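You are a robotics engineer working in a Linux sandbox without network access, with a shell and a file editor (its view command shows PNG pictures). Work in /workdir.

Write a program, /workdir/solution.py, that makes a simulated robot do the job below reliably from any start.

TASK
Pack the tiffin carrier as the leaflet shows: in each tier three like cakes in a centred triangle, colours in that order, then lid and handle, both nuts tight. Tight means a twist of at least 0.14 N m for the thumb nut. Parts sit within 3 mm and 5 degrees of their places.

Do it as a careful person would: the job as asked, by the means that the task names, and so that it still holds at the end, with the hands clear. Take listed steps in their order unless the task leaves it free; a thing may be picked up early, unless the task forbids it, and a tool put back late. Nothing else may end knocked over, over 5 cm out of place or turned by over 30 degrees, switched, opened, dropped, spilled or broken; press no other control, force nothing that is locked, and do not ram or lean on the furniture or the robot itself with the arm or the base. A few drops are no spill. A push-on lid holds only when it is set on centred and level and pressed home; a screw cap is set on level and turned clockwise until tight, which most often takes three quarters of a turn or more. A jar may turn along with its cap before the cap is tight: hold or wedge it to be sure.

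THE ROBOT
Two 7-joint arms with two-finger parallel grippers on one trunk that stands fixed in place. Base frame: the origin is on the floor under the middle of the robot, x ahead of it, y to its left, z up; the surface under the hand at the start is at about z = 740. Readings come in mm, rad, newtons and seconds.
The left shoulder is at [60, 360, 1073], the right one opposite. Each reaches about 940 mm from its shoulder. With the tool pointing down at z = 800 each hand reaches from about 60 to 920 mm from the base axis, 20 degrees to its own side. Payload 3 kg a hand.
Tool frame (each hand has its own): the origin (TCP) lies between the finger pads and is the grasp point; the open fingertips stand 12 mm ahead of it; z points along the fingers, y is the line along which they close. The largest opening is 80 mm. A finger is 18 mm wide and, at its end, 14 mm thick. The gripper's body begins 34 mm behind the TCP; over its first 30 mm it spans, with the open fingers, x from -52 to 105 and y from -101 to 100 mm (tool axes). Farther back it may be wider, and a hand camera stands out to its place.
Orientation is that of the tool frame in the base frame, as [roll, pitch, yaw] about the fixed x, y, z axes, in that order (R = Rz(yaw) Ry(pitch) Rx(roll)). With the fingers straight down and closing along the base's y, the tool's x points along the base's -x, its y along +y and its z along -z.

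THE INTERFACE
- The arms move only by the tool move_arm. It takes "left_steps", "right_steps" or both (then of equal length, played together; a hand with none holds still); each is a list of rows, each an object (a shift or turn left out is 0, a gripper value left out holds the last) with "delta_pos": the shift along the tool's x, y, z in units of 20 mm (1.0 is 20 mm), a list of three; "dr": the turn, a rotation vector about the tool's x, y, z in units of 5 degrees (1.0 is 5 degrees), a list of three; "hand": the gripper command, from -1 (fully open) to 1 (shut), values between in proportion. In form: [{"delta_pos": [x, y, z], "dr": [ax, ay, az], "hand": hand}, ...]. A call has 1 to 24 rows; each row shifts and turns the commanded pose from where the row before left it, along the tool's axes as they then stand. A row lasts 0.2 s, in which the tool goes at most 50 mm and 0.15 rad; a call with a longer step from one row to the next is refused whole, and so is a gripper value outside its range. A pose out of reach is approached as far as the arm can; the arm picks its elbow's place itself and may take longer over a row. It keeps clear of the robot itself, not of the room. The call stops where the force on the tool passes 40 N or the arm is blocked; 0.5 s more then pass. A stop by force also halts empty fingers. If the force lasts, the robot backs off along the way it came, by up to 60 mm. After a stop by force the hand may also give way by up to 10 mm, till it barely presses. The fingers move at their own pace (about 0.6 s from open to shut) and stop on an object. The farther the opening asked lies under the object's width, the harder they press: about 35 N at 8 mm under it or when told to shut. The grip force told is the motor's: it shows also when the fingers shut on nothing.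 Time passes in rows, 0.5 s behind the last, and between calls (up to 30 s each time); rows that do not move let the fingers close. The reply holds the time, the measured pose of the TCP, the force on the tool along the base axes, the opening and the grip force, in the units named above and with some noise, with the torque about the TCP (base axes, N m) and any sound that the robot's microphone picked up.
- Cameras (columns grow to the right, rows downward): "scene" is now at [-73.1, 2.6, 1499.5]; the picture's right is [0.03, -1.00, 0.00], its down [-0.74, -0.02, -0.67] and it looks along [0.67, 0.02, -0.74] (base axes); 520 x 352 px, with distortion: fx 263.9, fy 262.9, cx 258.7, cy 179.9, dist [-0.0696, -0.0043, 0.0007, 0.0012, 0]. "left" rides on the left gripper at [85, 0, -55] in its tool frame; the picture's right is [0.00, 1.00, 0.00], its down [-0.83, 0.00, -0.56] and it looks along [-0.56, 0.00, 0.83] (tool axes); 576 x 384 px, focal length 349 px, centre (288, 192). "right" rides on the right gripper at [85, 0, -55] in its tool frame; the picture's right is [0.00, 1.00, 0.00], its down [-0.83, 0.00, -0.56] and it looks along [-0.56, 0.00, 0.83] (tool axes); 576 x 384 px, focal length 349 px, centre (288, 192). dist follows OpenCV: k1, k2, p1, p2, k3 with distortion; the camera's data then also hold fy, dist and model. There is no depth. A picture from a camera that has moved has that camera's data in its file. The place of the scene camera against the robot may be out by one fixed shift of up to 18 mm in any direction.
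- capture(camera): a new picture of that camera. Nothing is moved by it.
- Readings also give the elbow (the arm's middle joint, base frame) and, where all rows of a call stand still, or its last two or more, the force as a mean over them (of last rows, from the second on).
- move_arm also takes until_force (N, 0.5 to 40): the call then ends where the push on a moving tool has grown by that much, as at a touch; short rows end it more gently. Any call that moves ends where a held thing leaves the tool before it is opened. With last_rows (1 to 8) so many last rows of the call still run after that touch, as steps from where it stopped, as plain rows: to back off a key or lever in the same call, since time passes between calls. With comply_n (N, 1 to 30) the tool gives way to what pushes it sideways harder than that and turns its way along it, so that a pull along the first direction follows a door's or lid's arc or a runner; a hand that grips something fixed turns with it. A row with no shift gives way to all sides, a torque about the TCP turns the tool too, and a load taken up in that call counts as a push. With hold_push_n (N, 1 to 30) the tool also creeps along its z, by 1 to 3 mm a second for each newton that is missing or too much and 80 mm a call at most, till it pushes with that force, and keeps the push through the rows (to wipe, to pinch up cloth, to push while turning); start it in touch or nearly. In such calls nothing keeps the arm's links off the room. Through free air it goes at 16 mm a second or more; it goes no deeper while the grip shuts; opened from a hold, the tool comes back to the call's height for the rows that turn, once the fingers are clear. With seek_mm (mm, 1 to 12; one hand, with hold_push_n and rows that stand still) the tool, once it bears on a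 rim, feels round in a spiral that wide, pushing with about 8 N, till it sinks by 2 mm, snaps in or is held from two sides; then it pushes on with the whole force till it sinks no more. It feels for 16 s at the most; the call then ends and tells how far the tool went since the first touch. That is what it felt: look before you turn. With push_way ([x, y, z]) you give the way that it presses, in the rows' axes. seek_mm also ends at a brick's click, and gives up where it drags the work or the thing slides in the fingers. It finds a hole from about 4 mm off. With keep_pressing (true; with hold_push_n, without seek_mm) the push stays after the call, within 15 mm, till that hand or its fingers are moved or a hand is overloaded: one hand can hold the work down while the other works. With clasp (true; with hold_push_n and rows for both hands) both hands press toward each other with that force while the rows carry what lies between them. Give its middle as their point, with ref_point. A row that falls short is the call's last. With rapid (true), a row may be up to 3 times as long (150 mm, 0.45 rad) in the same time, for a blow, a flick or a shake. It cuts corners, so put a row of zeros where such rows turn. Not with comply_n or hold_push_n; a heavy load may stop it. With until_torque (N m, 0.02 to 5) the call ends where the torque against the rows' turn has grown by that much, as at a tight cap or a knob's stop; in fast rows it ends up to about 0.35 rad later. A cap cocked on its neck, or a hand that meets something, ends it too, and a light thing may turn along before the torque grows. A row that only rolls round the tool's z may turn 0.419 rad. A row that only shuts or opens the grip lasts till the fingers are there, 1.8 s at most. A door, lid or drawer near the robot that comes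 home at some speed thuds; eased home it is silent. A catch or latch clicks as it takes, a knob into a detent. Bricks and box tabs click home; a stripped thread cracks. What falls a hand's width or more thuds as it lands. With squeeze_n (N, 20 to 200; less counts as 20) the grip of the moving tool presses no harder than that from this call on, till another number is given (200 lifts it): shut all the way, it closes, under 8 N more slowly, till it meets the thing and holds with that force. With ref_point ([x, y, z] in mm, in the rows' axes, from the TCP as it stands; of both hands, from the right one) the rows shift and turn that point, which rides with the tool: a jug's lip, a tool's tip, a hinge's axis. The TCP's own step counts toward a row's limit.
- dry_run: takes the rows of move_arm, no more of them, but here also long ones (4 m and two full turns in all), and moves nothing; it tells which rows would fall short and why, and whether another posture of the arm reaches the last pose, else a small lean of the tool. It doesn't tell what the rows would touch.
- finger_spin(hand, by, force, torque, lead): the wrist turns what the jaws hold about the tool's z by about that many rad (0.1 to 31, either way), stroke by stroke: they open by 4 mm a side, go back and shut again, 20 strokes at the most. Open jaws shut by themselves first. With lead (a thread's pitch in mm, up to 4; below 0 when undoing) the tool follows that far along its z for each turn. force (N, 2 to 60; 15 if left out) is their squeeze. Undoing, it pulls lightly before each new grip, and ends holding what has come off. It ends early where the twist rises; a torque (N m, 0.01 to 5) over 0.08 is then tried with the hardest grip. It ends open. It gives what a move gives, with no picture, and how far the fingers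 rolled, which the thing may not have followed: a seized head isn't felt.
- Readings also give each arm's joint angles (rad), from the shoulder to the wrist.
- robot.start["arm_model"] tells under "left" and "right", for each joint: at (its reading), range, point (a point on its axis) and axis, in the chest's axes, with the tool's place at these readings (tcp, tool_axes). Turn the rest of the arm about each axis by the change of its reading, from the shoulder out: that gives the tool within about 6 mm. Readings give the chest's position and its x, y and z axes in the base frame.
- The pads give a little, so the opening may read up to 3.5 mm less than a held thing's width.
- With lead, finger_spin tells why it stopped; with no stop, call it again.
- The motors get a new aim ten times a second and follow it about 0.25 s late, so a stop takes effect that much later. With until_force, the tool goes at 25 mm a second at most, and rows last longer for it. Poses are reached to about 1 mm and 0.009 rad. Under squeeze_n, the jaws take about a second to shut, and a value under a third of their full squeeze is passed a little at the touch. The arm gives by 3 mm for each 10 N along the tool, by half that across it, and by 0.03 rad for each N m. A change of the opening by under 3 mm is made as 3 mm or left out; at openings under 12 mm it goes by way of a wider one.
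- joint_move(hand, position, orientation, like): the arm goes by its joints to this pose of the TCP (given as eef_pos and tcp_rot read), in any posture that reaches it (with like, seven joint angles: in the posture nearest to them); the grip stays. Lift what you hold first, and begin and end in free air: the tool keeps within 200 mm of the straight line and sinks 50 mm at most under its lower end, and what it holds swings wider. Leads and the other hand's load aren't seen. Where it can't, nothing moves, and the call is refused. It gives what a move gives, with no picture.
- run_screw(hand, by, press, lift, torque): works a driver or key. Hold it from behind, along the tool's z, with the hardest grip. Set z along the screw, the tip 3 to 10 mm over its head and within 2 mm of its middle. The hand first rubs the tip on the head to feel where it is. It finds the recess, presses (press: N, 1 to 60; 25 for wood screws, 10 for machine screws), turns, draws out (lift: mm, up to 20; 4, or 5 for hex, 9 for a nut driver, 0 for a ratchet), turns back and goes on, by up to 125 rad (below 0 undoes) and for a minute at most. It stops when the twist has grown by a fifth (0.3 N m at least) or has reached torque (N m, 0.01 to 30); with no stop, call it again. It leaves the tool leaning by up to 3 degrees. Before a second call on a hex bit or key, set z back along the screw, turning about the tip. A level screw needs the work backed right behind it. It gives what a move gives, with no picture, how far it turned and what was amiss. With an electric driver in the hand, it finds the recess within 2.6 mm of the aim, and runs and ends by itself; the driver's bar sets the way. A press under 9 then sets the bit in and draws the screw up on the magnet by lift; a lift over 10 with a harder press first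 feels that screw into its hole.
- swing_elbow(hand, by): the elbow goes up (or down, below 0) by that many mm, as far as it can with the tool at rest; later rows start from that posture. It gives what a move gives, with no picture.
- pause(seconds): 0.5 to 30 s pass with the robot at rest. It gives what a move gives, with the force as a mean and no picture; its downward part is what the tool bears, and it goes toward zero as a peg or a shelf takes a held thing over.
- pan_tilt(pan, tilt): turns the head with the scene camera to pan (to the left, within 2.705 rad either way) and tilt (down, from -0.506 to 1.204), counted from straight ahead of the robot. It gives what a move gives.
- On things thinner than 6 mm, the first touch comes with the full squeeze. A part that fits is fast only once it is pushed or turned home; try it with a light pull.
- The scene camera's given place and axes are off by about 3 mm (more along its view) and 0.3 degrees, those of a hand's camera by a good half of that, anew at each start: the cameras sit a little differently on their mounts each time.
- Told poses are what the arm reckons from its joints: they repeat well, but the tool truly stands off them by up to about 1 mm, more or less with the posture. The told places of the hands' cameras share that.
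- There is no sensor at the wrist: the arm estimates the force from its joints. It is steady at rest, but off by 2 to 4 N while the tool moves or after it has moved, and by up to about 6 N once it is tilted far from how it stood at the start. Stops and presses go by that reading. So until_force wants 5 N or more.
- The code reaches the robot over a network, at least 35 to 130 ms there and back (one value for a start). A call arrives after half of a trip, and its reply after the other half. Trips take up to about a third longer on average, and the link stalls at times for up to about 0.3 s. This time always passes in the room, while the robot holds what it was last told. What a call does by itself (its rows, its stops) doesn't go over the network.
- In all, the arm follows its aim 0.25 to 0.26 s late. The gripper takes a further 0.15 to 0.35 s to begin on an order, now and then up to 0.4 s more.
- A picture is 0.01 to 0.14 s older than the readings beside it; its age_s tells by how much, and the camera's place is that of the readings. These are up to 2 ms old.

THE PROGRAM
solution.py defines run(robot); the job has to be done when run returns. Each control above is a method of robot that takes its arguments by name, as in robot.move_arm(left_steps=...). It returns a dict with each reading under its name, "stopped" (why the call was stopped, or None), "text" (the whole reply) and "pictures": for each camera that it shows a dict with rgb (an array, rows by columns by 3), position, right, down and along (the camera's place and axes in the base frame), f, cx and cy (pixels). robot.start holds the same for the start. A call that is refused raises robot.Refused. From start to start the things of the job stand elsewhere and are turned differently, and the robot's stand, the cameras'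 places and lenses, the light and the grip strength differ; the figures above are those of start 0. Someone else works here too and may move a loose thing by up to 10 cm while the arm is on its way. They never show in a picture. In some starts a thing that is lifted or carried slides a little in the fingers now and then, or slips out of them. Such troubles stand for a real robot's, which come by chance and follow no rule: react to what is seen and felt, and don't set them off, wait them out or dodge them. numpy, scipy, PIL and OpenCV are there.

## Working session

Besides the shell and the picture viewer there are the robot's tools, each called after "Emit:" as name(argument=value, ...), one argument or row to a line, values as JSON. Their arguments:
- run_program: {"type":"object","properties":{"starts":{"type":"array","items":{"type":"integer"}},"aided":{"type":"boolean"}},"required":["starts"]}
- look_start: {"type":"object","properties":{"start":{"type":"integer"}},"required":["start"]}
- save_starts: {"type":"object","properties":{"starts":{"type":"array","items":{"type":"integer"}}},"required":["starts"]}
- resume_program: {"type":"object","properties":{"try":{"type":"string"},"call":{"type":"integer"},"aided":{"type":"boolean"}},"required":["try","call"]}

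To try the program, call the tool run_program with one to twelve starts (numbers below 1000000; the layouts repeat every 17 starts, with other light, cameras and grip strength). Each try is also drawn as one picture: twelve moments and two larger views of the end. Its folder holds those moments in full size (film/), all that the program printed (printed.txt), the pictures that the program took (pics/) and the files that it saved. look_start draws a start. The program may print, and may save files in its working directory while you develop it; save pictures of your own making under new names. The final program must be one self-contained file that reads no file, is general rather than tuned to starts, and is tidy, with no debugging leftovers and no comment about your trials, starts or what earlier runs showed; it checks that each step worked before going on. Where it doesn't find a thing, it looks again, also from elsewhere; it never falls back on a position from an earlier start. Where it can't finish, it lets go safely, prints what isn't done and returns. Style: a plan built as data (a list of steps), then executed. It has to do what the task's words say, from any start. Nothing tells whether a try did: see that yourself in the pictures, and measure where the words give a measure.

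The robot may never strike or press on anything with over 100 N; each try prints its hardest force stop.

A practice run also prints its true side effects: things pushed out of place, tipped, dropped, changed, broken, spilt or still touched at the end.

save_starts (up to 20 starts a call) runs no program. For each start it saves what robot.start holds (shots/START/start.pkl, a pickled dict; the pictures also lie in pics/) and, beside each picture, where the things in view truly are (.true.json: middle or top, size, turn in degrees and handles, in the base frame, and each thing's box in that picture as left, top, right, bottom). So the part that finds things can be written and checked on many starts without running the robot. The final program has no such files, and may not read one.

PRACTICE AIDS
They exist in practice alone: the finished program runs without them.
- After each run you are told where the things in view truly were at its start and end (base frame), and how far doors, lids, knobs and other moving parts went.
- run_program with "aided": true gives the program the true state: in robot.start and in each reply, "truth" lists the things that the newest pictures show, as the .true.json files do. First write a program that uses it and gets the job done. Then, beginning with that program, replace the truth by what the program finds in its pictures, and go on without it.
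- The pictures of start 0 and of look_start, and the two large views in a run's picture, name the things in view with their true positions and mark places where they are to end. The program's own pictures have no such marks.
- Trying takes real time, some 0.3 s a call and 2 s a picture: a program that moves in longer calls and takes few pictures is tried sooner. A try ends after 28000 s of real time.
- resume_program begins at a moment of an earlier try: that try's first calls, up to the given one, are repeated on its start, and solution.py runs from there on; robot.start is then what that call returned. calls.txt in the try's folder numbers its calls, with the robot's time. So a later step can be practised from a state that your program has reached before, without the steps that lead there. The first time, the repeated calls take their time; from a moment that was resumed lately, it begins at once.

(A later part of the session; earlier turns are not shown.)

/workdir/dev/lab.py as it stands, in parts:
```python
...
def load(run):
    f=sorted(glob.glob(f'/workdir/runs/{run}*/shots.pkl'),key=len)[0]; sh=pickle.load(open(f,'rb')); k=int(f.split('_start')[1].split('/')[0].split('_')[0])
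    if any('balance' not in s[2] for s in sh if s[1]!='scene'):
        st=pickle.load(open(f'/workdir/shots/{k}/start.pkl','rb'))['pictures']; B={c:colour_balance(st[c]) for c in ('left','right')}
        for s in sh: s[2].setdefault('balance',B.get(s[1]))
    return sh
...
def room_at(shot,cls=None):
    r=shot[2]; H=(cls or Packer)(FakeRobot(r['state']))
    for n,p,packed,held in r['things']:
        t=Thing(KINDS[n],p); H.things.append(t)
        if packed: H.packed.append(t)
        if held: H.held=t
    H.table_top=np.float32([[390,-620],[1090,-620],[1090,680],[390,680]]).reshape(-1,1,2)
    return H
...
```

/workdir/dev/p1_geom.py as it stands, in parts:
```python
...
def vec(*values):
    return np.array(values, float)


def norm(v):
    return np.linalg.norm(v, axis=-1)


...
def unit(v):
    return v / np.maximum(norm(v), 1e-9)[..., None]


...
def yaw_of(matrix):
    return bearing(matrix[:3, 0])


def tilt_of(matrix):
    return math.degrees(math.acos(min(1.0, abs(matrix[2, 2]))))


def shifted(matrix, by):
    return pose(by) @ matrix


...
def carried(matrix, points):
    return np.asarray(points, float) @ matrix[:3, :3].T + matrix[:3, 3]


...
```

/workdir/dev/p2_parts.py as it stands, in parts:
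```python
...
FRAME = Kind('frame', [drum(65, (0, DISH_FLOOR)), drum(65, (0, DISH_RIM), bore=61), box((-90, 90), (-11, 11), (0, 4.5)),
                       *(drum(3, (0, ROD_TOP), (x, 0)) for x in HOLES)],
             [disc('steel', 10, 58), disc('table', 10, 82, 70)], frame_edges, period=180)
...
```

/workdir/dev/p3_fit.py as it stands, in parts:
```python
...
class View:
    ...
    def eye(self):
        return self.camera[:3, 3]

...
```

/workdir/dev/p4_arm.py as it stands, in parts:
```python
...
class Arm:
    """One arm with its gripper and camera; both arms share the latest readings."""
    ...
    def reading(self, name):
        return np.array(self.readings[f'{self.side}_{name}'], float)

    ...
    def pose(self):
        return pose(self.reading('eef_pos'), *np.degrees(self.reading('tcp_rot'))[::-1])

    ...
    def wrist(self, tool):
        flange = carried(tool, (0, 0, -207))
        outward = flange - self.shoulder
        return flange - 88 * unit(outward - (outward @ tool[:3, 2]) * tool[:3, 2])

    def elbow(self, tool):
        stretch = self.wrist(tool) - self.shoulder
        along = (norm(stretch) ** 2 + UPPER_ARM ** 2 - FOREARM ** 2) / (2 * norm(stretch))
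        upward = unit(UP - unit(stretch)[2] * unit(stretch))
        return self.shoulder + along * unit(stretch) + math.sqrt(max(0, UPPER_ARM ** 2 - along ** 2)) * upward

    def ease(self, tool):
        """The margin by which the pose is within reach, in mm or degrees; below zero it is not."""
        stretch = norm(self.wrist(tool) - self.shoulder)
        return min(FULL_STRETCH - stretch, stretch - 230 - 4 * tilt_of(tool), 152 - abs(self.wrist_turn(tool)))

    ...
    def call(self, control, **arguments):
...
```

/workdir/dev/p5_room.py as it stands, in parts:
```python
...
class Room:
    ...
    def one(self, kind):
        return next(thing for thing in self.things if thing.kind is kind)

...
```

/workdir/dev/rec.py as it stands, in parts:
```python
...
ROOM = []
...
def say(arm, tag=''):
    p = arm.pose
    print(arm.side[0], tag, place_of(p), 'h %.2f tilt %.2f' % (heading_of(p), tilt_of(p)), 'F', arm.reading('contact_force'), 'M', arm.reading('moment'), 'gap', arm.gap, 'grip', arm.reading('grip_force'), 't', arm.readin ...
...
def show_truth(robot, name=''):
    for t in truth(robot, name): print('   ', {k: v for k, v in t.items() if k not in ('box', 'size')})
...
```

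View /workdir/tmp/a.png

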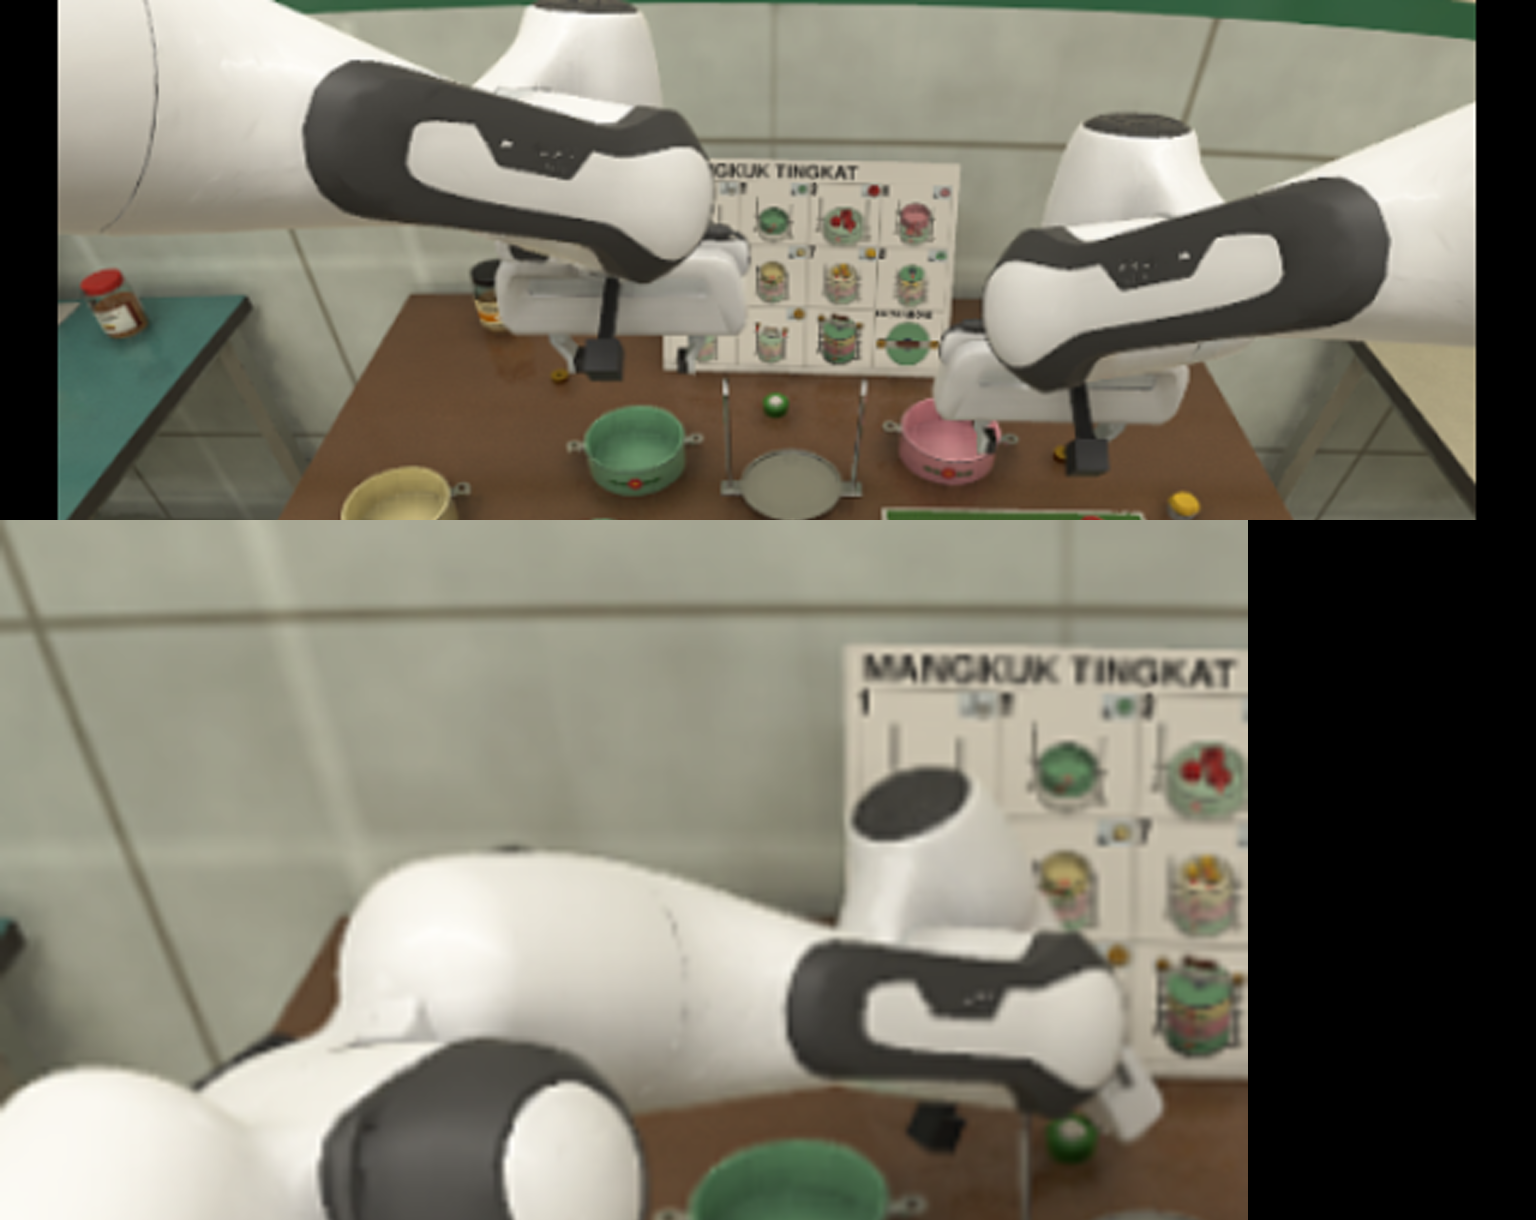

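View /workdir/tmp/s.png

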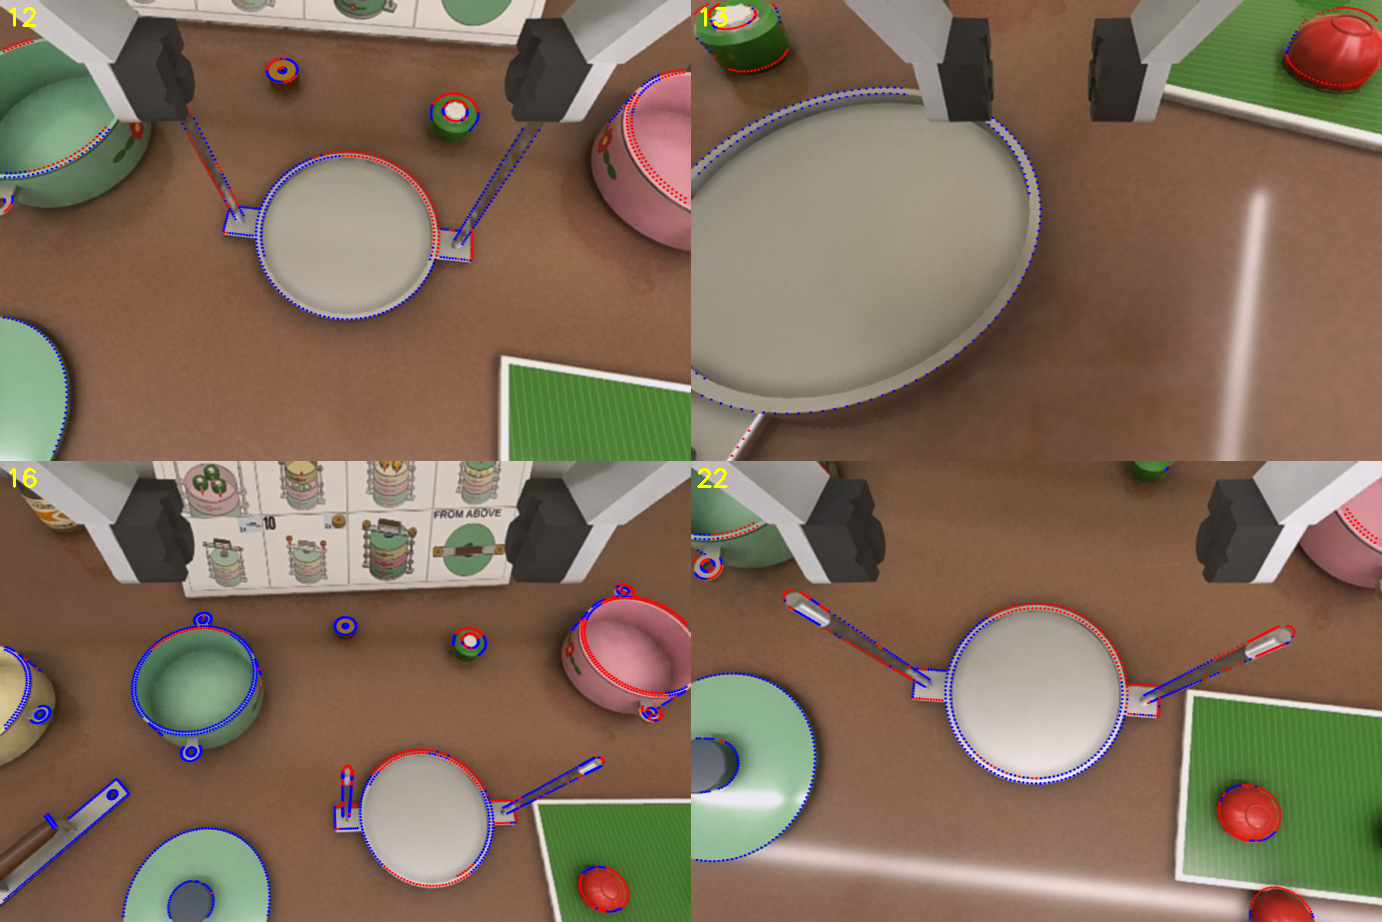

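```bash
cd /workdir; cat > tmp/t30.py <<'E'
exec(open('/workdir/dev/lab.py').read())
def fk(model,q):
    T=np.eye(4); pts=[];axs=[]
    for a,p,q0,qq in zip(model['axis'],model['point'],model['at'],q):
        pts.append(carried(T,p)+(0,0,1073)); axs.append(T[:3,:3]@unit(vec(*a)))
        R=np.eye(4); R[:3,:3]=Rotation.from_rotvec(unit(vec(*a))*(qq-q0)).as_matrix(); R[:3,3]=p-R[:3,:3]@p
        T=T@R
    return pts,axs,carried(T,model['tcp'])+(0,0,1073)
if __name__=='__main__':
  for run,k in (('032_start4',4),('032_start3',3)):
    sh=load(run); M=pickle.load(open(f'/workdir/shots/{k}/start.pkl','rb'))['arm_model']
    E=[]
    for i,s in enumerate(sh):
        H=room_at(s); arm=H.arms[s[1]=='right']; pts,axs,tcp=fk(M[arm.side],arm.reading('joint angles'))
        w,e=arm.wrist(arm.pose),arm.elbow(arm.pose)
        side=unit(np.cross(w-e,arm.pose[:3,2]))
        E.append((i,arm.sign,tilt_of(arm.pose),arm.ease(arm.pose),*(pts[5]-w),*(pts[3]-e),np.degrees(np.arccos(abs(side@axs[5]))),side@axs[5]))
        if k==4 and i==25:
            rod=carried(H.one(FRAME).pose,[(79,0,180),(-79,0,180)]); W=pts[5]+(1.6,-1.5,-15)
            f=axs[4]; print('wrist',W,'axis5',f,'axis6',axs[5],'rod rel: along',(rod-W)@f,'side',(rod-W)@axs[5],'perp',(rod-W)@np.cross(f,axs[5]),rod)
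    E=np.array(E); print(np.percentile(np.abs(E[:,4:11]),[50,90,100],axis=0)); print(E[np.argsort(-norm(E[:,4:7]))[:8]].round(1))
E
python tmp/t30.py; grep -n -B3 -A3 "do not agree" runs/032_start3/notes.txt | cut -c1-200; awk '$2>300 && $2<356' runs/032_start3/log.txt | cut -c1-120
```

```text
wrist [697.96  99.63 956.8 ] axis5 [-0.74  0.38  0.56] axis6 [ 0.3   0.93 -0.23] rod rel: along [-36.63 -97.52] side [ -47.  -192.8] perp [34.48 34.17] [[ 690.34   42.14  919.71]
 [ 692.44 -115.85  919.6 ]]
[[ 1.06  2.8   0.45  2.79  7.53  0.35  1.33]
 [ 5.13  9.99  1.45  6.99 25.04  1.73  4.27]
 [ 6.78 10.93  2.51 13.85 33.29  7.37  8.89]]
[[  7.   -1.   18.1  72.5  -6.7  10.3   2.5  -2.2   2.    0.2   0.5   1. ]
 [ 23.   -1.   18.2  72.7  -6.8  10.1   1.8  -2.3   1.8   0.2   0.6   1. ]
 [ 33.   -1.   17.7  72.3  -5.9  10.4   1.5  -1.3   2.1  -0.    0.5   1. ]
 [ 16.    1.   17.9 119.1  -1.6  10.9   0.5  -4.4  27.7  -1.2   4.    1. ]
 [ 29.    1.   17.9  82.2  -3.5  -9.9   1.3  -2.5  -6.9  -0.1   1.1   1. ]
 [  9.   -1.    0.1  45.6   5.1  -8.7   0.2  13.8 -29.1  -3.9   6.9   1. ]
 [  3.    1.   17.7  82.1  -3.5  -8.8   1.3  -0.4  -0.2   0.1   0.    1. ]
 [ 34.    1.   14.3  49.5   5.2   7.9   1.4   3.8   7.   -0.4   3.1   1. ]]
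[[  6.33  14.07   0.75  19.66  46.39   9.16  11.1 ]
 [ 24.43  31.97   6.73  66.85 111.26  42.13  22.89]
 [ 35.26  42.67  27.32 110.22 171.4   88.65  36.64]]
[[110.    1.   22.2 117.6  35.3  32.1  15.5  90.2 116.8 -49.3  20.6   0.9]
 [114.    1.    0.9 108.2  33.3  34.4   1.1  82.3 155.8 -61.7  31.4   0.9]
 [ 96.    1.   22.4 117.6  33.2  30.9  15.5  79.1 105.  -37.3  18.8   0.9]
 [ 94.    1.    6.7 107.1  32.4  34.1  -5.4  83.5 171.4 -88.7  36.6   0.8]
 [ 31.    1.   44.8  20.5  27.6  26.1  27.3  12.5  30.5  -6.2  15.2   1. ]
 [116.    1.   22.1 117.6  31.3  30.1  15.3  73.5  96.1 -31.5  17.6   1. ]
 [136.    1.    0.2 140.9  16.5  42.7  -0.4   7.  132.9 -31.1  29.8   0.9]
 [142.    1.   21.9 117.9  29.8  30.1  15.3  74.2  94.9 -31.4  17.6   1. ]]
27-        green cake [873.84  23.24 739.11] yaw 0.0 in hand [-46.66  -0.79  58.24] tilt 0.0 sup 0.90/108
28-[31] 306s l taken gap 33.1 grip 2.4 Fz -0.7 green cake [873.84  23.24 740.  ] yaw 0.0 in hand [-12.98   0.8   19.14] tilt 0.0 sup 1.00/312
29-        64.07
30:TROUBLE the views of the frame do not agree
31-[56] 460s l carrier gap 80.0 grip 0.1 Fz -2.7 frame [615.86  73.94 739.8 ] yaw -88.8  tilt 0.1 sup 0.99/1080
32-[58] 470s l under gap 26.2 grip 0.1 Fz 0.2 green tier [810.32 326.53 739.7 ] yaw 4.1 in hand [-1.21 62.14 86.32] tilt 0.1 sup 0.98/1001
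33-        green tier [810.18 326.66 739.88] yaw 4.1 in hand [-1.03 62.21 86.14] tilt 0.1 sup 0.99/274
[31] 300.9 l move_arm n2   -> [869.4  23.9 762.6] h -179.8 t 45.2 F [-0.5  2.4 -0.8] M [-0.39 -0.21 -0.32] gap 51.8 grip
[31] 302.5 l move_arm n2 [35.2]  -> [869.4  23.9 762.7] h -179.7 t 45.2 F [-0.4  2.4 -0.9] M [-0.39 -0.21 -0.31] gap 35.
[31] 303.7 l pause n0  {'seconds': 0.6} -> [869.4  23.9 762.7] h -179.7 t 45.2 F [-0.5  2.5 -0.8] M [-0.39 -0.21 -0.31] 
[31] 305.1 l move_arm n2 [32.8]  -> [869.4  23.9 762.7] h -179.7 t 45.2 F [-0.7  2.5 -0.7] M [-0.39 -0.2  -0.31] gap 33.
[31] 306.4 l pause n0  {'seconds': 0.6} -> [869.4  23.9 762.7] h -179.7 t 45.2 F [-0.5  2.5 -0.7] M [-0.39 -0.19 -0.32] 
[31] 307.8 l move_arm n4   -> [869.1  24.  788. ] h -179.7 t 45.2 F [-0.2  1.9 -3.8] M [-0.17 -0.34 -0.2 ] gap 33.1 grip
[31] 309.4 l move_arm n4   -> [869.5  23.7 849.6] h -179.7 t 45.1 F [-0.2  2.2 -2.6] M [-0.21 -0.34 -0.28] gap 33.1 grip
[31] 312.2 l move_arm n11   -> [818.6 195.8 850. ] h -109.7 t 45.4 F [ 3.7  2.9 -2.9] M [ 0.11 -0.02  0.15] gap 33.1 gri
[31] 313.6 l move_arm n4   -> [818.3 196.1 787.5] h -109.8 t 45.3 F [ 1.5  3.5 -2.1] M [-0.09 -0.09 -0.13] gap 33.1 grip
[31] 315.0 l move_arm n4   -> [818.5 195.1 768.9] h -109.8 t 45.3 F [ 2.2  4.2 -0.6] M [0.   0.28 0.02] gap 33.1 grip 2.
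[31] 316.0 l move_arm n2   -> [818.5 196.3 768.9] h -109.8 t 45.3 F [ 2.5  3.7 -1.1] M [-0.01  0.12  0.  ] gap 33.1 grip
[31] 317.0 l move_arm n2   -> [818.6 196.1 768.2] h -109.3 t 45.1 F [ 1.7  4.  -1.3] M [-0.31 -0.19  0.1 ] gap 33.1 grip
[31] 318.0 l move_arm n2   -> [818.8 195.  768.5] h -109.7 t 45.3 F [ 1.7  4.  -1.4] M [-0.24 -0.1  -0.01] gap 33.1 grip
[31] 319.1 l move_arm n2   -> [818.8 196.2 769.4] h -109.7 t 45.3 F [ 2.3  3.  -1.9] M [-0.21 -0.04  0.15] gap 33.1 grip
[31] 320.1 l move_arm n2   -> [818.7 195.  761.9] h -109.7 t 45.3 F [ 1.8  4.8 -0.2] M [-0.22 -0.05 -0.14] gap 33.1 grip
[31] 321.1 l move_arm n2   -> [818.6 196.1 762.7] h -109.7 t 44.8 F [ 2.4  2.4 -3.2] M [ 0.08 -0.05 -0.06] gap 33.1 grip
[31] 322.1 l move_arm n2   -> [818.6 196.  762.5] h -109.8 t 45.3 F [ 2.3  1.4 -2.6] M [-0.01 -0.06  0.2 ] gap 33.1 grip
[31] 323.5 l move_arm n2 [41.0]  -> [818.6 196.  762.5] h -109.8 t 45.3 F [ 2.3  1.3 -2.3] M [-0.02 -0.07  0.2 ] gap 41.
[31] 325.2 l move_arm n5   -> [818.3 196.1 807.9] h -109.7 t 45.3 F [ 2.4  3.9 -1.8] M [ 0.11 -0.27  0.28] gap 41.1 grip
[31] 329.7 l move_arm n9   -> [677.7 185.7 857.3] h -62.8 t 50.5 F [ 2.7  1.6 -1.8] M [ 0.26 -0.03  0.08] gap 41.1 grip 
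[31] 332.4 l move_arm n10   -> [628.9 154.8 904.8] h -14.3 t 42.3 F [ 0.5  1.  -3.2] M [0.18 0.01 0.11] gap 41.1 grip 0.
[31] 335.2 l move_arm n11   -> [640.1  96.4 952.8] h 34.7 t 21.9 F [ 0.1 -0.1 -2.7] M [0.15 0.04 0.08] gap 41.1 grip 0.0
[31] 337.0 l move_arm n6   -> [609.7  79.3 977.1] h 56.1 t 12.0 F [-0.6  1.7 -1.2] M [-0.09  0.08  0.06] gap 41.1 grip 0
[31] 338.4 l move_arm n2 [80.0]  -> [609.5  79.4 977.1] h 56.1 t 12.0 F [-0.6  1.5 -1.3] M [-0.07  0.08  0.06] gap 80.0 
[32] 342.4 l move_arm n16   -> [528.3 149.7 943.5] h -24.6 t 15.1 F [ 0.7  1.6 -1.1] M [ 0.05  0.04 -0.13] gap 80.0 grip
[33] 344.6 l move_arm n7   -> [636.9 100.6 978.4] h -24.0 t 25.3 F [ 0.1  1.1 -2.1] M [0.04 0.09 0.22] gap 80.0 grip 0.1
[34] 348.4 l move_arm n15   -> [638.8 131.9 976.9] h -114.2 t 12.1 F [ 3.   2.1 -1.3] M [-0.15  0.17  0.15] gap 80.0 gri
[35] 351.8 l move_arm n13   -> [656.5  94.7 976.4] h -199.3 t 11.9 F [ 0.   2.2 -1.6] M [-0.3  -0.19 -0.27] gap 80.0 gri
```

```bash
cd /workdir; cat > dev/e4.py <<'E'
def run(robot):
    readings = dict(robot.start)
    print([k for k in readings])
    arm = Arm.__new__(Arm); arm.robot, arm.side, arm.readings, arm.sign, arm.load = robot, 'left', readings, 1, None
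    arm.shoulder = vec(60, 360, 1073); ROOM.append(None)
    say(arm)
    rows = arm.rows(shifted(arm.pose, (-135, 0, 0)), 8)
    print(len(rows), rows[0])
    for part in (rows[:9], *[[r] for r in rows[9:15]]):
        r = arm.call('move_arm', left_steps=part); say(arm)
        if r['stopped']: print(r['text']); break
    show_truth(robot, 'frame')
E
sh dev/build.sh e4.py; cat dev/build.sh
```

```text
#!/bin/sh
cd /workdir; cat dev/p[0-9]_*.py dev/rec.py dev/$1 > solution.py; python3 -m py_compile solution.py
```

Emit:
resume_program(
  try="032_start3",
  call=74,
  aided=true,
)

```text
start 3: the program ran to its end; ended at 135 s after 8 calls; force stops 0; side effects: tingkat frame is still touched; picture: runs/033_start3/film.png
truly, at the start (base frame, mm): tiffin frame middle [761.0, 92.0, 830.0], turned -88.0 degrees; tiffin tier middle [811.0, 326.0, 763.0], turned 4.0 degrees; ang ku cake middle [525.0, -186.0, 751.0], turned -134.0 degrees; ang ku cake middle [540.0, -92.0, 754.0], turned 90.0 degrees; ang ku cake middle [609.0, -64.0, 757.0], turned 110.0 degrees; tiffin tier middle [850.0, -154.0, 763.0], turned -7.0 degrees; pandan cup cake middle [809.0, -271.0, 751.0], turned 151.0 degrees; pandan cup cake middle [872.0, 22.0, 751.0], turned -144.0 degrees; pandan cup cake middle [603.0, -175.0, 757.0], turned -107.0 degrees; tiffin tier middle [788.0, 557.0, 763.0], turned -101.0 degrees; apam cake middle [601.0, -343.0, 759.0], turned 25.0 degrees; apam cake middle [547.0, 71.0, 753.0], turned -128.0 degrees; apam cake middle [757.0, -377.0, 753.0], turned -94.0 degrees; tiffin lid middle [600.0, 304.0, 755.0], turned -79.0 degrees; tiffin handle middle [616.0, 95.0, 762.0], turned -88.0 degrees; thumb nut middle [898.0, 168.0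, 747.0], turned 61.0 degrees
truly, at the end (base frame, mm): tiffin frame middle [641.0, 91.0, 830.0], turned -88.0 degrees; tiffin tier middle [811.0, 326.0, 763.0], turned 4.0 degrees; ang ku cake middle [525.0, -186.0, 751.0], turned -134.0 degrees; ang ku cake middle [540.0, -92.0, 754.0], turned 90.0 degrees; ang ku cake middle [609.0, -64.0, 757.0], turned 110.0 degrees; tiffin tier middle [850.0, -154.0, 763.0], turned -7.0 degrees; pandan cup cake middle [809.0, -271.0, 751.0], turned 151.0 degrees; pandan cup cake middle [872.0, 22.0, 751.0], turned -144.0 degrees; pandan cup cake middle [603.0, -175.0, 757.0], turned -107.0 degrees; tiffin tier middle [788.0, 557.0, 763.0], turned -101.0 degrees; apam cake middle [601.0, -343.0, 759.0], turned 25.0 degrees; apam cake middle [560.0, 440.0, 753.0], turned -86.0 degrees; apam cake middle [757.0, -377.0, 753.0], turned -94.0 degrees; tiffin lid middle [600.0, 304.0, 755.0], turned -79.0 degrees; tiffin handle middle [641.0, 460.0, 762.0], turned -43.0 degrees; thumb nut middle [898.0, 168.0, 747.0], turned 61.0 degrees
['stopped', 'text', 'time', 'left_eef_pos', 'left_tcp_rot', 'left_contact_force', 'left_mean force', 'left_moment', 'left_finger_gap', 'left_grip_force', 'left_joint angles', 'left_elbow', 'right_eef_pos', 'right_tcp_rot', 'right_contact_force', 'right_mean force', 'right_moment', 'right_finger_gap', 'right_grip_force', 'right_joint angles', 'right_elbow', "left joints allow a turn about the tool's z of", 'chest position', 'chest axes', 'head pan, tilt', 'truth', 'pictures', 'arm_model']
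l  [701.8  68.6 761. ] h -68.50 tilt 0.15 F [1.7 0.5 0.1] M [-0.06  0.22 -0.02] gap 4.3 grip 23.8 t 127.9 
18 {'delta_pos': [0.14550669583688033, -0.36943570139985693, -0.0008793977422953958], 'dr': [-7.838037114417569e-19, -2.5444420488753226e-18, 3.8086961773834957e-16]}
l  [630.3  67.9 760.3] h -68.50 tilt 0.15 F [3.2 0.4 0. ] M [-0.06  0.39 -0.1 ] gap 4.3 grip 24.3 t 130.3 
l  [622.6  67.2 760.2] h -68.39 tilt 0.25 F [5.1 1.8 0.5] M [-0.17  0.23 -0.13] gap 4.5 grip 23.8 t 131.1 
l  [614.9  68.2 760.3] h -68.50 tilt 0.15 F [4.3 1.1 0.3] M [-0.09  0.42 -0.11] gap 4.5 grip 24.0 t 132.0 
l  [606.1  67.7 760.4] h -68.50 tilt 0.15 F [ 3.7  0.8 -0.3] M [-0.12  0.36 -0.09] gap 4.3 grip 23.9 t 132.8 
l  [598.6  67.4 760.4] h -68.39 tilt 0.25 F [3.3 1.  0.4] M [-0.37  0.23  0.  ] gap 4.3 grip 24.4 t 133.6 
l  [590.6  68.  760.3] h -68.39 tilt 0.15 F [3.5 0.6 0.3] M [-0.01  0.15  0.15] gap 4.5 grip 24.5 t 134.4 
l  [582.6  68.1 760.2] h -68.39 tilt 0.25 F [2.9 1.9 0.5] M [-0.19  0.28  0.  ] gap 4.5 grip 24.2 t 135.2 
    {'name': 'tiffin frame', 'centre': [641.0, 91.0, 830.0], 'yaw': -88.0, 'tilt': 0, 'foot_top_z': [740.0, 920.0]}
```

```bash
cd /workdir; awk '$2>208 && $2<301' runs/032_start3/log.txt | cut -c1-132 | sed 's/M \[.*//' | awk 'NR%2==0 || /leant|stopped/'; grep -c leant runs/032_start3/log.txt; sed -n 10,30p runs/032_start3/notes.txt | cut -c1-160; python - <<'E'
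exec(open('/workdir/dev/lab.py').read())
sh=load('032_start3')
for i in range(22,46):
    fr=[t for t in sh[i][2].get('truth',[]) if 'frame' in t['name']]; H=room_at(sh[i]); print(i,sh[i][1][0],round(sh[i][2]['time']),fr and (fr[0]['centre'],fr[0]['yaw']),[t.place for t in H.things if t.kind is FRAME])
E
```

```text
[24] 211.9 l move_arm n8   -> [840.5 151.1 853.9] h 17.0 t 13.9 F [ 1.7  1.1 -1.5] 
[25] 221.6 l move_arm n18   -> [892.9 168.2 808.3] h -199.7 t 35.1 F [-1.   3.9 -1.3] 
[26] 224.8 l move_arm n4   -> [896.7 169.7 785.9] h -199.7 t 35.0 F [ 1.2  2.2 -1.9] 
[26] 229.1 l move_arm n2 [0.0]  -> [896.6 169.7 758.4] h -200.3 t 34.9 F [ 1.4  3.6 -0.7] 
[26] 231.9 l move_arm n3   -> [896.8 170.4 830.7] h -200.2 t 34.9 F [ 0.1  2.6 -2.4] 
[26] 238.1 l move_arm n3   -> [642.5 597.9 783.5] h -50.1 t 34.8 F [ 3.1  1.1 -2.4] 
[26] 240.8 l move_arm n2   -> [642.8 598.  766.3] h -50.6 t 34.8 F [ 2.   1.9 -1.8] 
[26] 244.9 l move_arm n2 [36.0]  -> [642.9 598.1 758.6] h -50.0 t 34.8 F [ 1.2  1.5 -0.8] 
[26] 250.3 l move_arm n4   -> [642.5 597.1 915. ] h -50.0 t 34.7 F [ 1.3  1.3 -1.7] 
[26] 254.9 l move_arm n2   -> [638.5  91.6 957.4] h 4.5 t 26.0 F [ 1.   0.7 -0.5] 
[27] 261.0 l move_arm n15   -> [569.7  66.5 868.6] h -68.2 t 0.2 F [ 1.8  2.9 -1.2] 
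[27] 264.0 l move_arm n2 [24.0]  -> [570.1  66.7 810.2] h -68.2 t 0.2 F [ 1.8  1.5 -0.2] 
[28] 268.5 l move_arm n11  {'until_force': 8} -> [570.3  66.9 760.6] h -68.2 t 0.2 F [0.8 1.1 1.5] 
[28] 271.2 l move_arm n3   -> [570.2  82.2 760.2] h -68.2 t 0.1 F [ 0.8 -0.2 -0.3] 
[28] 274.2 l move_arm n5   -> [570.3  82.1 806. ] h -68.2 t 0.1 F [-0.2 -0.2 -2.7] 
[28] 279.1 l move_arm n15   -> [637.9 106.5 958.5] h 5.9 t 26.1 F [ 1.4  0.2 -1.7] 
[29] 284.3 l move_arm n9   -> [809.8  30.  858.3] h -7.4 t 13.8 F [-0.3  2.9 -1.3] 
[30] 292.7 l move_arm n16   -> [866.5  21.8 857.7] h -179.9 t 45.3 F [-0.6  2.3 -3.9] 
[30] 295.4 l move_arm n2 [52.0]  -> [865.9  22.2 813.3] h -180.3 t 44.8 F [ 1.6  4.7 -2.3] 
[31] 299.9 l move_arm n11  {'until_force': 8} -> [870.3  22.4 762.7] h -180.3 t 44.7 F [0.4 2.6 0. ] 
1
        frame [760.38  91.53 738.15] yaw 91.5 in hand [-0.58 63.46 71.15] tilt 0.0 sup 1.00/140
[13] 128s l taken gap 4.3 grip 24.2 Fz 0.1 frame [760.43  91.58 740.  ] yaw 91.7 in hand [-0.06 62.94 21.3 ] tilt 0.1 sup 0.95/1307
        0.28
TROUBLE the left arm stopped short: stopped in row 12 (left hand): the force on the tool passed its limit at 40 N (the readings are from after the stop); the co
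[23] 188s l under gap 23.7 grip 0.1 Fz -0.9 frame [674.2   89.88 738.22] yaw 92.2 in hand [ -0.17 -63.11  70.92] tilt 0.1 sup 0.95/1344
        frame [674.15  90.29 738.03] yaw 92.3 in hand [  0.24 -63.14  71.11] tilt 0.1 sup 0.95/152
[23] 195s l taken gap 4.3 grip 23.8 Fz -0.4 frame [674.2   90.11 740.  ] yaw 92.2 in hand [ -0.2  -62.74  22.15] tilt 0.2 sup 0.95/1344
        2.60
[26] 223s l under gap 43.7 grip 0.0 Fz -1.4 thumb nut [896.3  166.92 739.65] yaw -0.0 in hand [-36.63   0.18  58.29] tilt 0.0 sup 1.00/228
        thumb nut [899.85 169.05 739.41] yaw -0.0 in hand [-34.65  -3.04  59.98] tilt 0.0 sup 1.00/76
[26] 229s l taken gap 25.4 grip 23.8 Fz -0.7 thumb nut [899.85 169.05 740.  ] yaw -0.0 in hand [-7.84 -0.54 16.96] tilt 0.0 sup 1.00/228
        50.62
[28] 264s l under gap 24.2 grip 0.1 Fz -0.2 frame [628.35  90.21 738.22] yaw 91.8 in hand [-0.07 62.86 71.95] tilt 0.2 sup 0.95/1344
        frame [628.99  90.62 738.29] yaw 92.2 in hand [ 0.07 63.61 71.88] tilt 0.1 sup 1.00/140
[28] 270s l taken gap 4.3 grip 23.9 Fz 1.7 frame [628.74  90.44 740.  ] yaw 91.8 in hand [ 0.29 62.83 20.56] tilt 0.1 sup 0.95/1344
        0.95
[31] 295s l under gap 51.8 grip 0.0 Fz -2.3 green cake [870.75  21.49 739.52] yaw 0.0 in hand [-48.55   0.98  55.76] tilt 0.0 sup 1.00/312
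        green cake [873.84  23.24 739.11] yaw 0.0 in hand [-46.66  -0.79  58.24] tilt 0.0 sup 0.90/108
[31] 306s l taken gap 33.1 grip 2.4 Fz -0.7 green cake [873.84  23.24 740.  ] yaw 0.0 in hand [-12.98   0.8   19.14] tilt 0.0 sup 1.00/312
        64.07
TROUBLE the views of the frame do not agreeTraceback (most recent call last):
  File "<stdin>", line 4, in <module>
KeyError: 'time'
```

```bash
cd /workdir; grep leant runs/032_start3/log.txt | cut -c1-250; python - <<'E'
exec(open('/workdir/dev/lab.py').read())
sh=load('032_start3')
for i in list(range(26,40))+[44,45,46,47]:
    fr=[t for t in sh[i][2].get('truth',[]) if 'frame' in t['name']]; H=room_at(sh[i]); print(i,sh[i][1][0],round(sh[i][2]['state']['time']),fr and (fr[0]['centre'],fr[0]['yaw']),[(t.place,round(yaw_of(t.pose))) for t in H.things if t.kind is FRAME])
E
```

```text
[30] 294.0 l move_arm n3   -> [865.9  22.1 813.2] h -180.3 t 44.8 F [ 1.4  4.8 -2.5] M [-0.51 -0.15 -0.57] gap 79.8 grip 0.0   <the left forearm leant on something, up to 7 N: > <stops so far: 1, the hardest at 40 N>
26 l 223 ([630.0, 90.0, 830.0], -88.0) [(array([628.42,  90.14, 738.39]), 92)]
27 l 256 ([630.0, 90.0, 830.0], -88.0) [(array([628.42,  90.14, 738.39]), 92)]
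28 l 264 ([630.0, 90.0, 830.0], -88.0) [(array([628.35,  90.21, 738.22]), 92)]
29 l 281 ([629.0, 105.0, 830.0], -88.0) [(array([628.41, 105.82, 739.6 ]), 92)]
30 l 284 ([629.0, 105.0, 830.0], -88.0) [(array([626.95, 104.6 , 738.25]), 92)]
31 l 295 ([629.0, 103.0, 830.0], -89.0) [(array([626.95, 104.6 , 738.25]), 92)]
32 l 338 ([616.0, 73.0, 830.0], -89.0) [(array([626.95, 104.6 , 738.25]), 92)]
33 l 342 ([616.0, 73.0, 830.0], -89.0) [(array([626.95, 104.6 , 738.25]), 92)]
34 l 345 ([616.0, 73.0, 830.0], -89.0) [(array([626.95, 104.6 , 738.25]), 92)]
35 l 348 ([616.0, 73.0, 830.0], -89.0) [(array([626.95, 104.6 , 738.25]), 92)]
36 l 352 ([616.0, 73.0, 830.0], -89.0) [(array([626.95, 104.6 , 738.25]), 92)]
37 l 364 ([616.0, 73.0, 830.0], -89.0) [(array([624.38,  92.25, 738.42]), 90)]
38 l 366 ([616.0, 73.0, 830.0], -89.0) [(array([624.38,  92.25, 738.42]), 90)]
39 l 369 ([616.0, 73.0, 830.0], -89.0) [(array([624.38,  92.25, 738.42]), 90)]
44 r 384 ([616.0, 73.0, 830.0], -89.0) [(array([624.38,  92.25, 738.42]), 90)]
45 l 402 ([616.0, 73.0, 830.0], -89.0) [(array([614.87,  72.62, 739.45]), 91)]
46 l 406 ([616.0, 73.0, 830.0], -89.0) [(array([614.87,  72.62, 739.45]), 91)]
47 l 408 ([616.0, 73.0, 830.0], -89.0) [(array([614.87,  72.62, 739.45]), 91)]
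```

```bash
cd /workdir; cat dev/sim.py | head -120; cat tmp/t25.py; cat tmp/simall.sh
```

```text
exec(open('/workdir/dev/lab.py').read())
import time
class Bot:
    class Refused(Exception): pass
    def __init__(s,state):
        s.start={'chest position':[0,0,1073],'pictures':{c:{'rgb':np.zeros((8,8,3),np.uint8)} for c in ('left','right')},**state}
        s.r=dict(s.start); s.r['time']=0; s.H=None; s.worst=(99,''); s.events=[]
        for c,y in (('left',520),('right',-520)): s.set(c,tool_pose((450,y,1110))); s.r[c+'_finger_gap']=80; s.r[c+'_grip_force']=0
        s.start=dict(s.r)
    def set(s,c,p): s.r[c+'_eef_pos']=place_of(p); s.r[c+'_tcp_rot']=Rotation.from_matrix(p[:3,:3]).as_euler('xyz')
    def pause(s,seconds): s.r['time']+=seconds+.5; return dict(s.r,stopped=None)
    def move_arm(s,**a):
        c='left' if 'left_steps' in a else 'right'; arm=s.H.arms[c=='right']; p=arm.pose; rows=a[c+'_steps']; assert len(rows)<=24
        cloud=s.H.cloud(arm.load,s.H.target) if s.check else None
        for r in rows:
            if 'hand' in r:
                g=40-40*r['hand']; t=s.H.target
                if t and norm(t.place-arm.place)<80 and g<sum(GRIPS[t.kind].held)/2+.1: s.r[c+'_finger_gap']=sum(GRIPS[t.kind].held)/2; s.r[c+'_grip_force']=2
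                else: s.r[c+'_finger_gap']=g; s.r[c+'_grip_force']=0
                s.r['time']+=.5
            if 'dr' in r:
                d=np.array(r['delta_pos'])*20; w=np.radians(np.array(r['dr'])*5); assert norm(d)<50 and norm(w)<.15,(d,w)
                p=p@nudged(np.eye(4),np.r_[d,w])
                if arm.ease(p)<-4: s.set(c,p); return dict(s.r,stopped='out of reach %.0f at %s turn %.0f'%(arm.ease(p),place_of(p),arm.wrist_turn(p)))
                if s.check:
                    k=s.H.clearance(arm,p,s.r[c+'_finger_gap'],cloud,10)
                    if k<s.worst[0]: s.worst=(round(k,1),s.H.doing,place_of(p))
            s.r['time']+=.3 if 'until_force' in a else .2
        s.r['time']+=.6; s.set(c,p); return dict(s.r,stopped=None)
Arm.look=lambda self:None
Arm.press=lambda self,target,force,stride=3:(self.move(target if target[2,3]>self.place[2]-15.5 and False else target,stride),False)[1]
class Sim(Packer):
    target=None; doing=''
    def locate(s,arm,thing):
        s.target=None; s.look_at(arm,thing.place+10*UP,190+1.2*thing.kind.radius,30*arm.sign,-26); s.target=thing; s.doing=thing.kind.name
    def hover(s,way,thing,view): s.travel(way.arm,raised(way.tool,50)); way.arm.set_gap(way.gap); return True
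    def fit_carrier(s,views,fresh=()):
        for t in fresh: t.support,t.seen=1,100
    def sight_load(s,arm): return None,0
    def lower(s,arm,goal): arm.move(goal@inverse(arm.hold),8)
    def calibrate(s,arm):
        for aside,lean in ((80,-12),(0,15),(0,-25),(-90,-12),(-175,-12)): s.look_at(arm,s.one(FRAME).place+60*UP,270,aside*arm.sign,lean)
        arm.mount=arm.mount+1e-6
    def drag_frame(s,d):
        p=s.one(FRAME).place; t=time.time(); super().drag_frame(d); d.move.any() and s.robot.events.append('DRAG%s'%d.move[:2])
    def set_aside(s,thing,*a,**k):
        p=thing.place; super().set_aside(thing,*a,**k); s.robot.events.append('%s%s>%s'%(thing.kind.name,p[:2].astype(int),thing.place[:2].astype(int)))
def make(k,check=True,jiggle=None):
    things,top,state=pickle.load(open(f'/workdir/tmp/layout{k}.pkl','rb'))
    b=Bot(state); b.check=check; H=Sim(b); H.robot=b; b.H=H; H.table_top=top
    H.things=[Thing(KINDS[n],p) for n,p in things]
    for t in H.things:
        if t.kind in CAKES: H.ground(t)
    return H
exec(open('/workdir/dev/sim.py').read())
TRIANGLE = [26 * toward(angle) + TIER_FLOOR * UP for angle in (90, 210, 330)]
for k in eval(sys.argv[1]):
    H=make(k,len(sys.argv)>2); t0=time.time(); msg='ok'
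    try:
        H.ready_frame()
        for n,(kind,cake) in enumerate(zip(TIERS,CAKES)):
            H.fill(kind,FRAME,[(8+42*n)*UP],2); H.fill(cake,kind,TRIANGLE,2)
        H.fill(LID,CREAM_TIER,[44*UP],2); H.fill(HANDLE,FRAME,[165*UP],2)
        H.fill(NUT,FRAME,[vec(x,0,180) for x in HOLES],2)
    except Trouble as e: msg='FAIL %s %s'%(e,H.target.place if H.target else '')
    print(k,msg,'%.0fs cpu %.0fs'%(H.robot.r['time'],time.time()-t0),H.robot.worst,' '.join(H.robot.events),flush=True)
    if msg!='ok': pickle.dump([(t.kind.name,t.pose,t in H.packed) for t in H.things],open(f'/workdir/tmp/fail{k}.pkl','wb'))
export OMP_NUM_THREADS=1 OPENBLAS_NUM_THREADS=1; (timeout 570 python3 tmp/t25.py "range(0,17,2)" $1 > tmp/a.txt 2>&1 &  timeout 570 python3 tmp/t25.py "range(1,17,2)" $1 > tmp/b.txt 2>&1; wait); cat tmp/a.txt tmp/b.txt | sed 's/np.float64//g; s/  */ /g' | cut -c1-330
```

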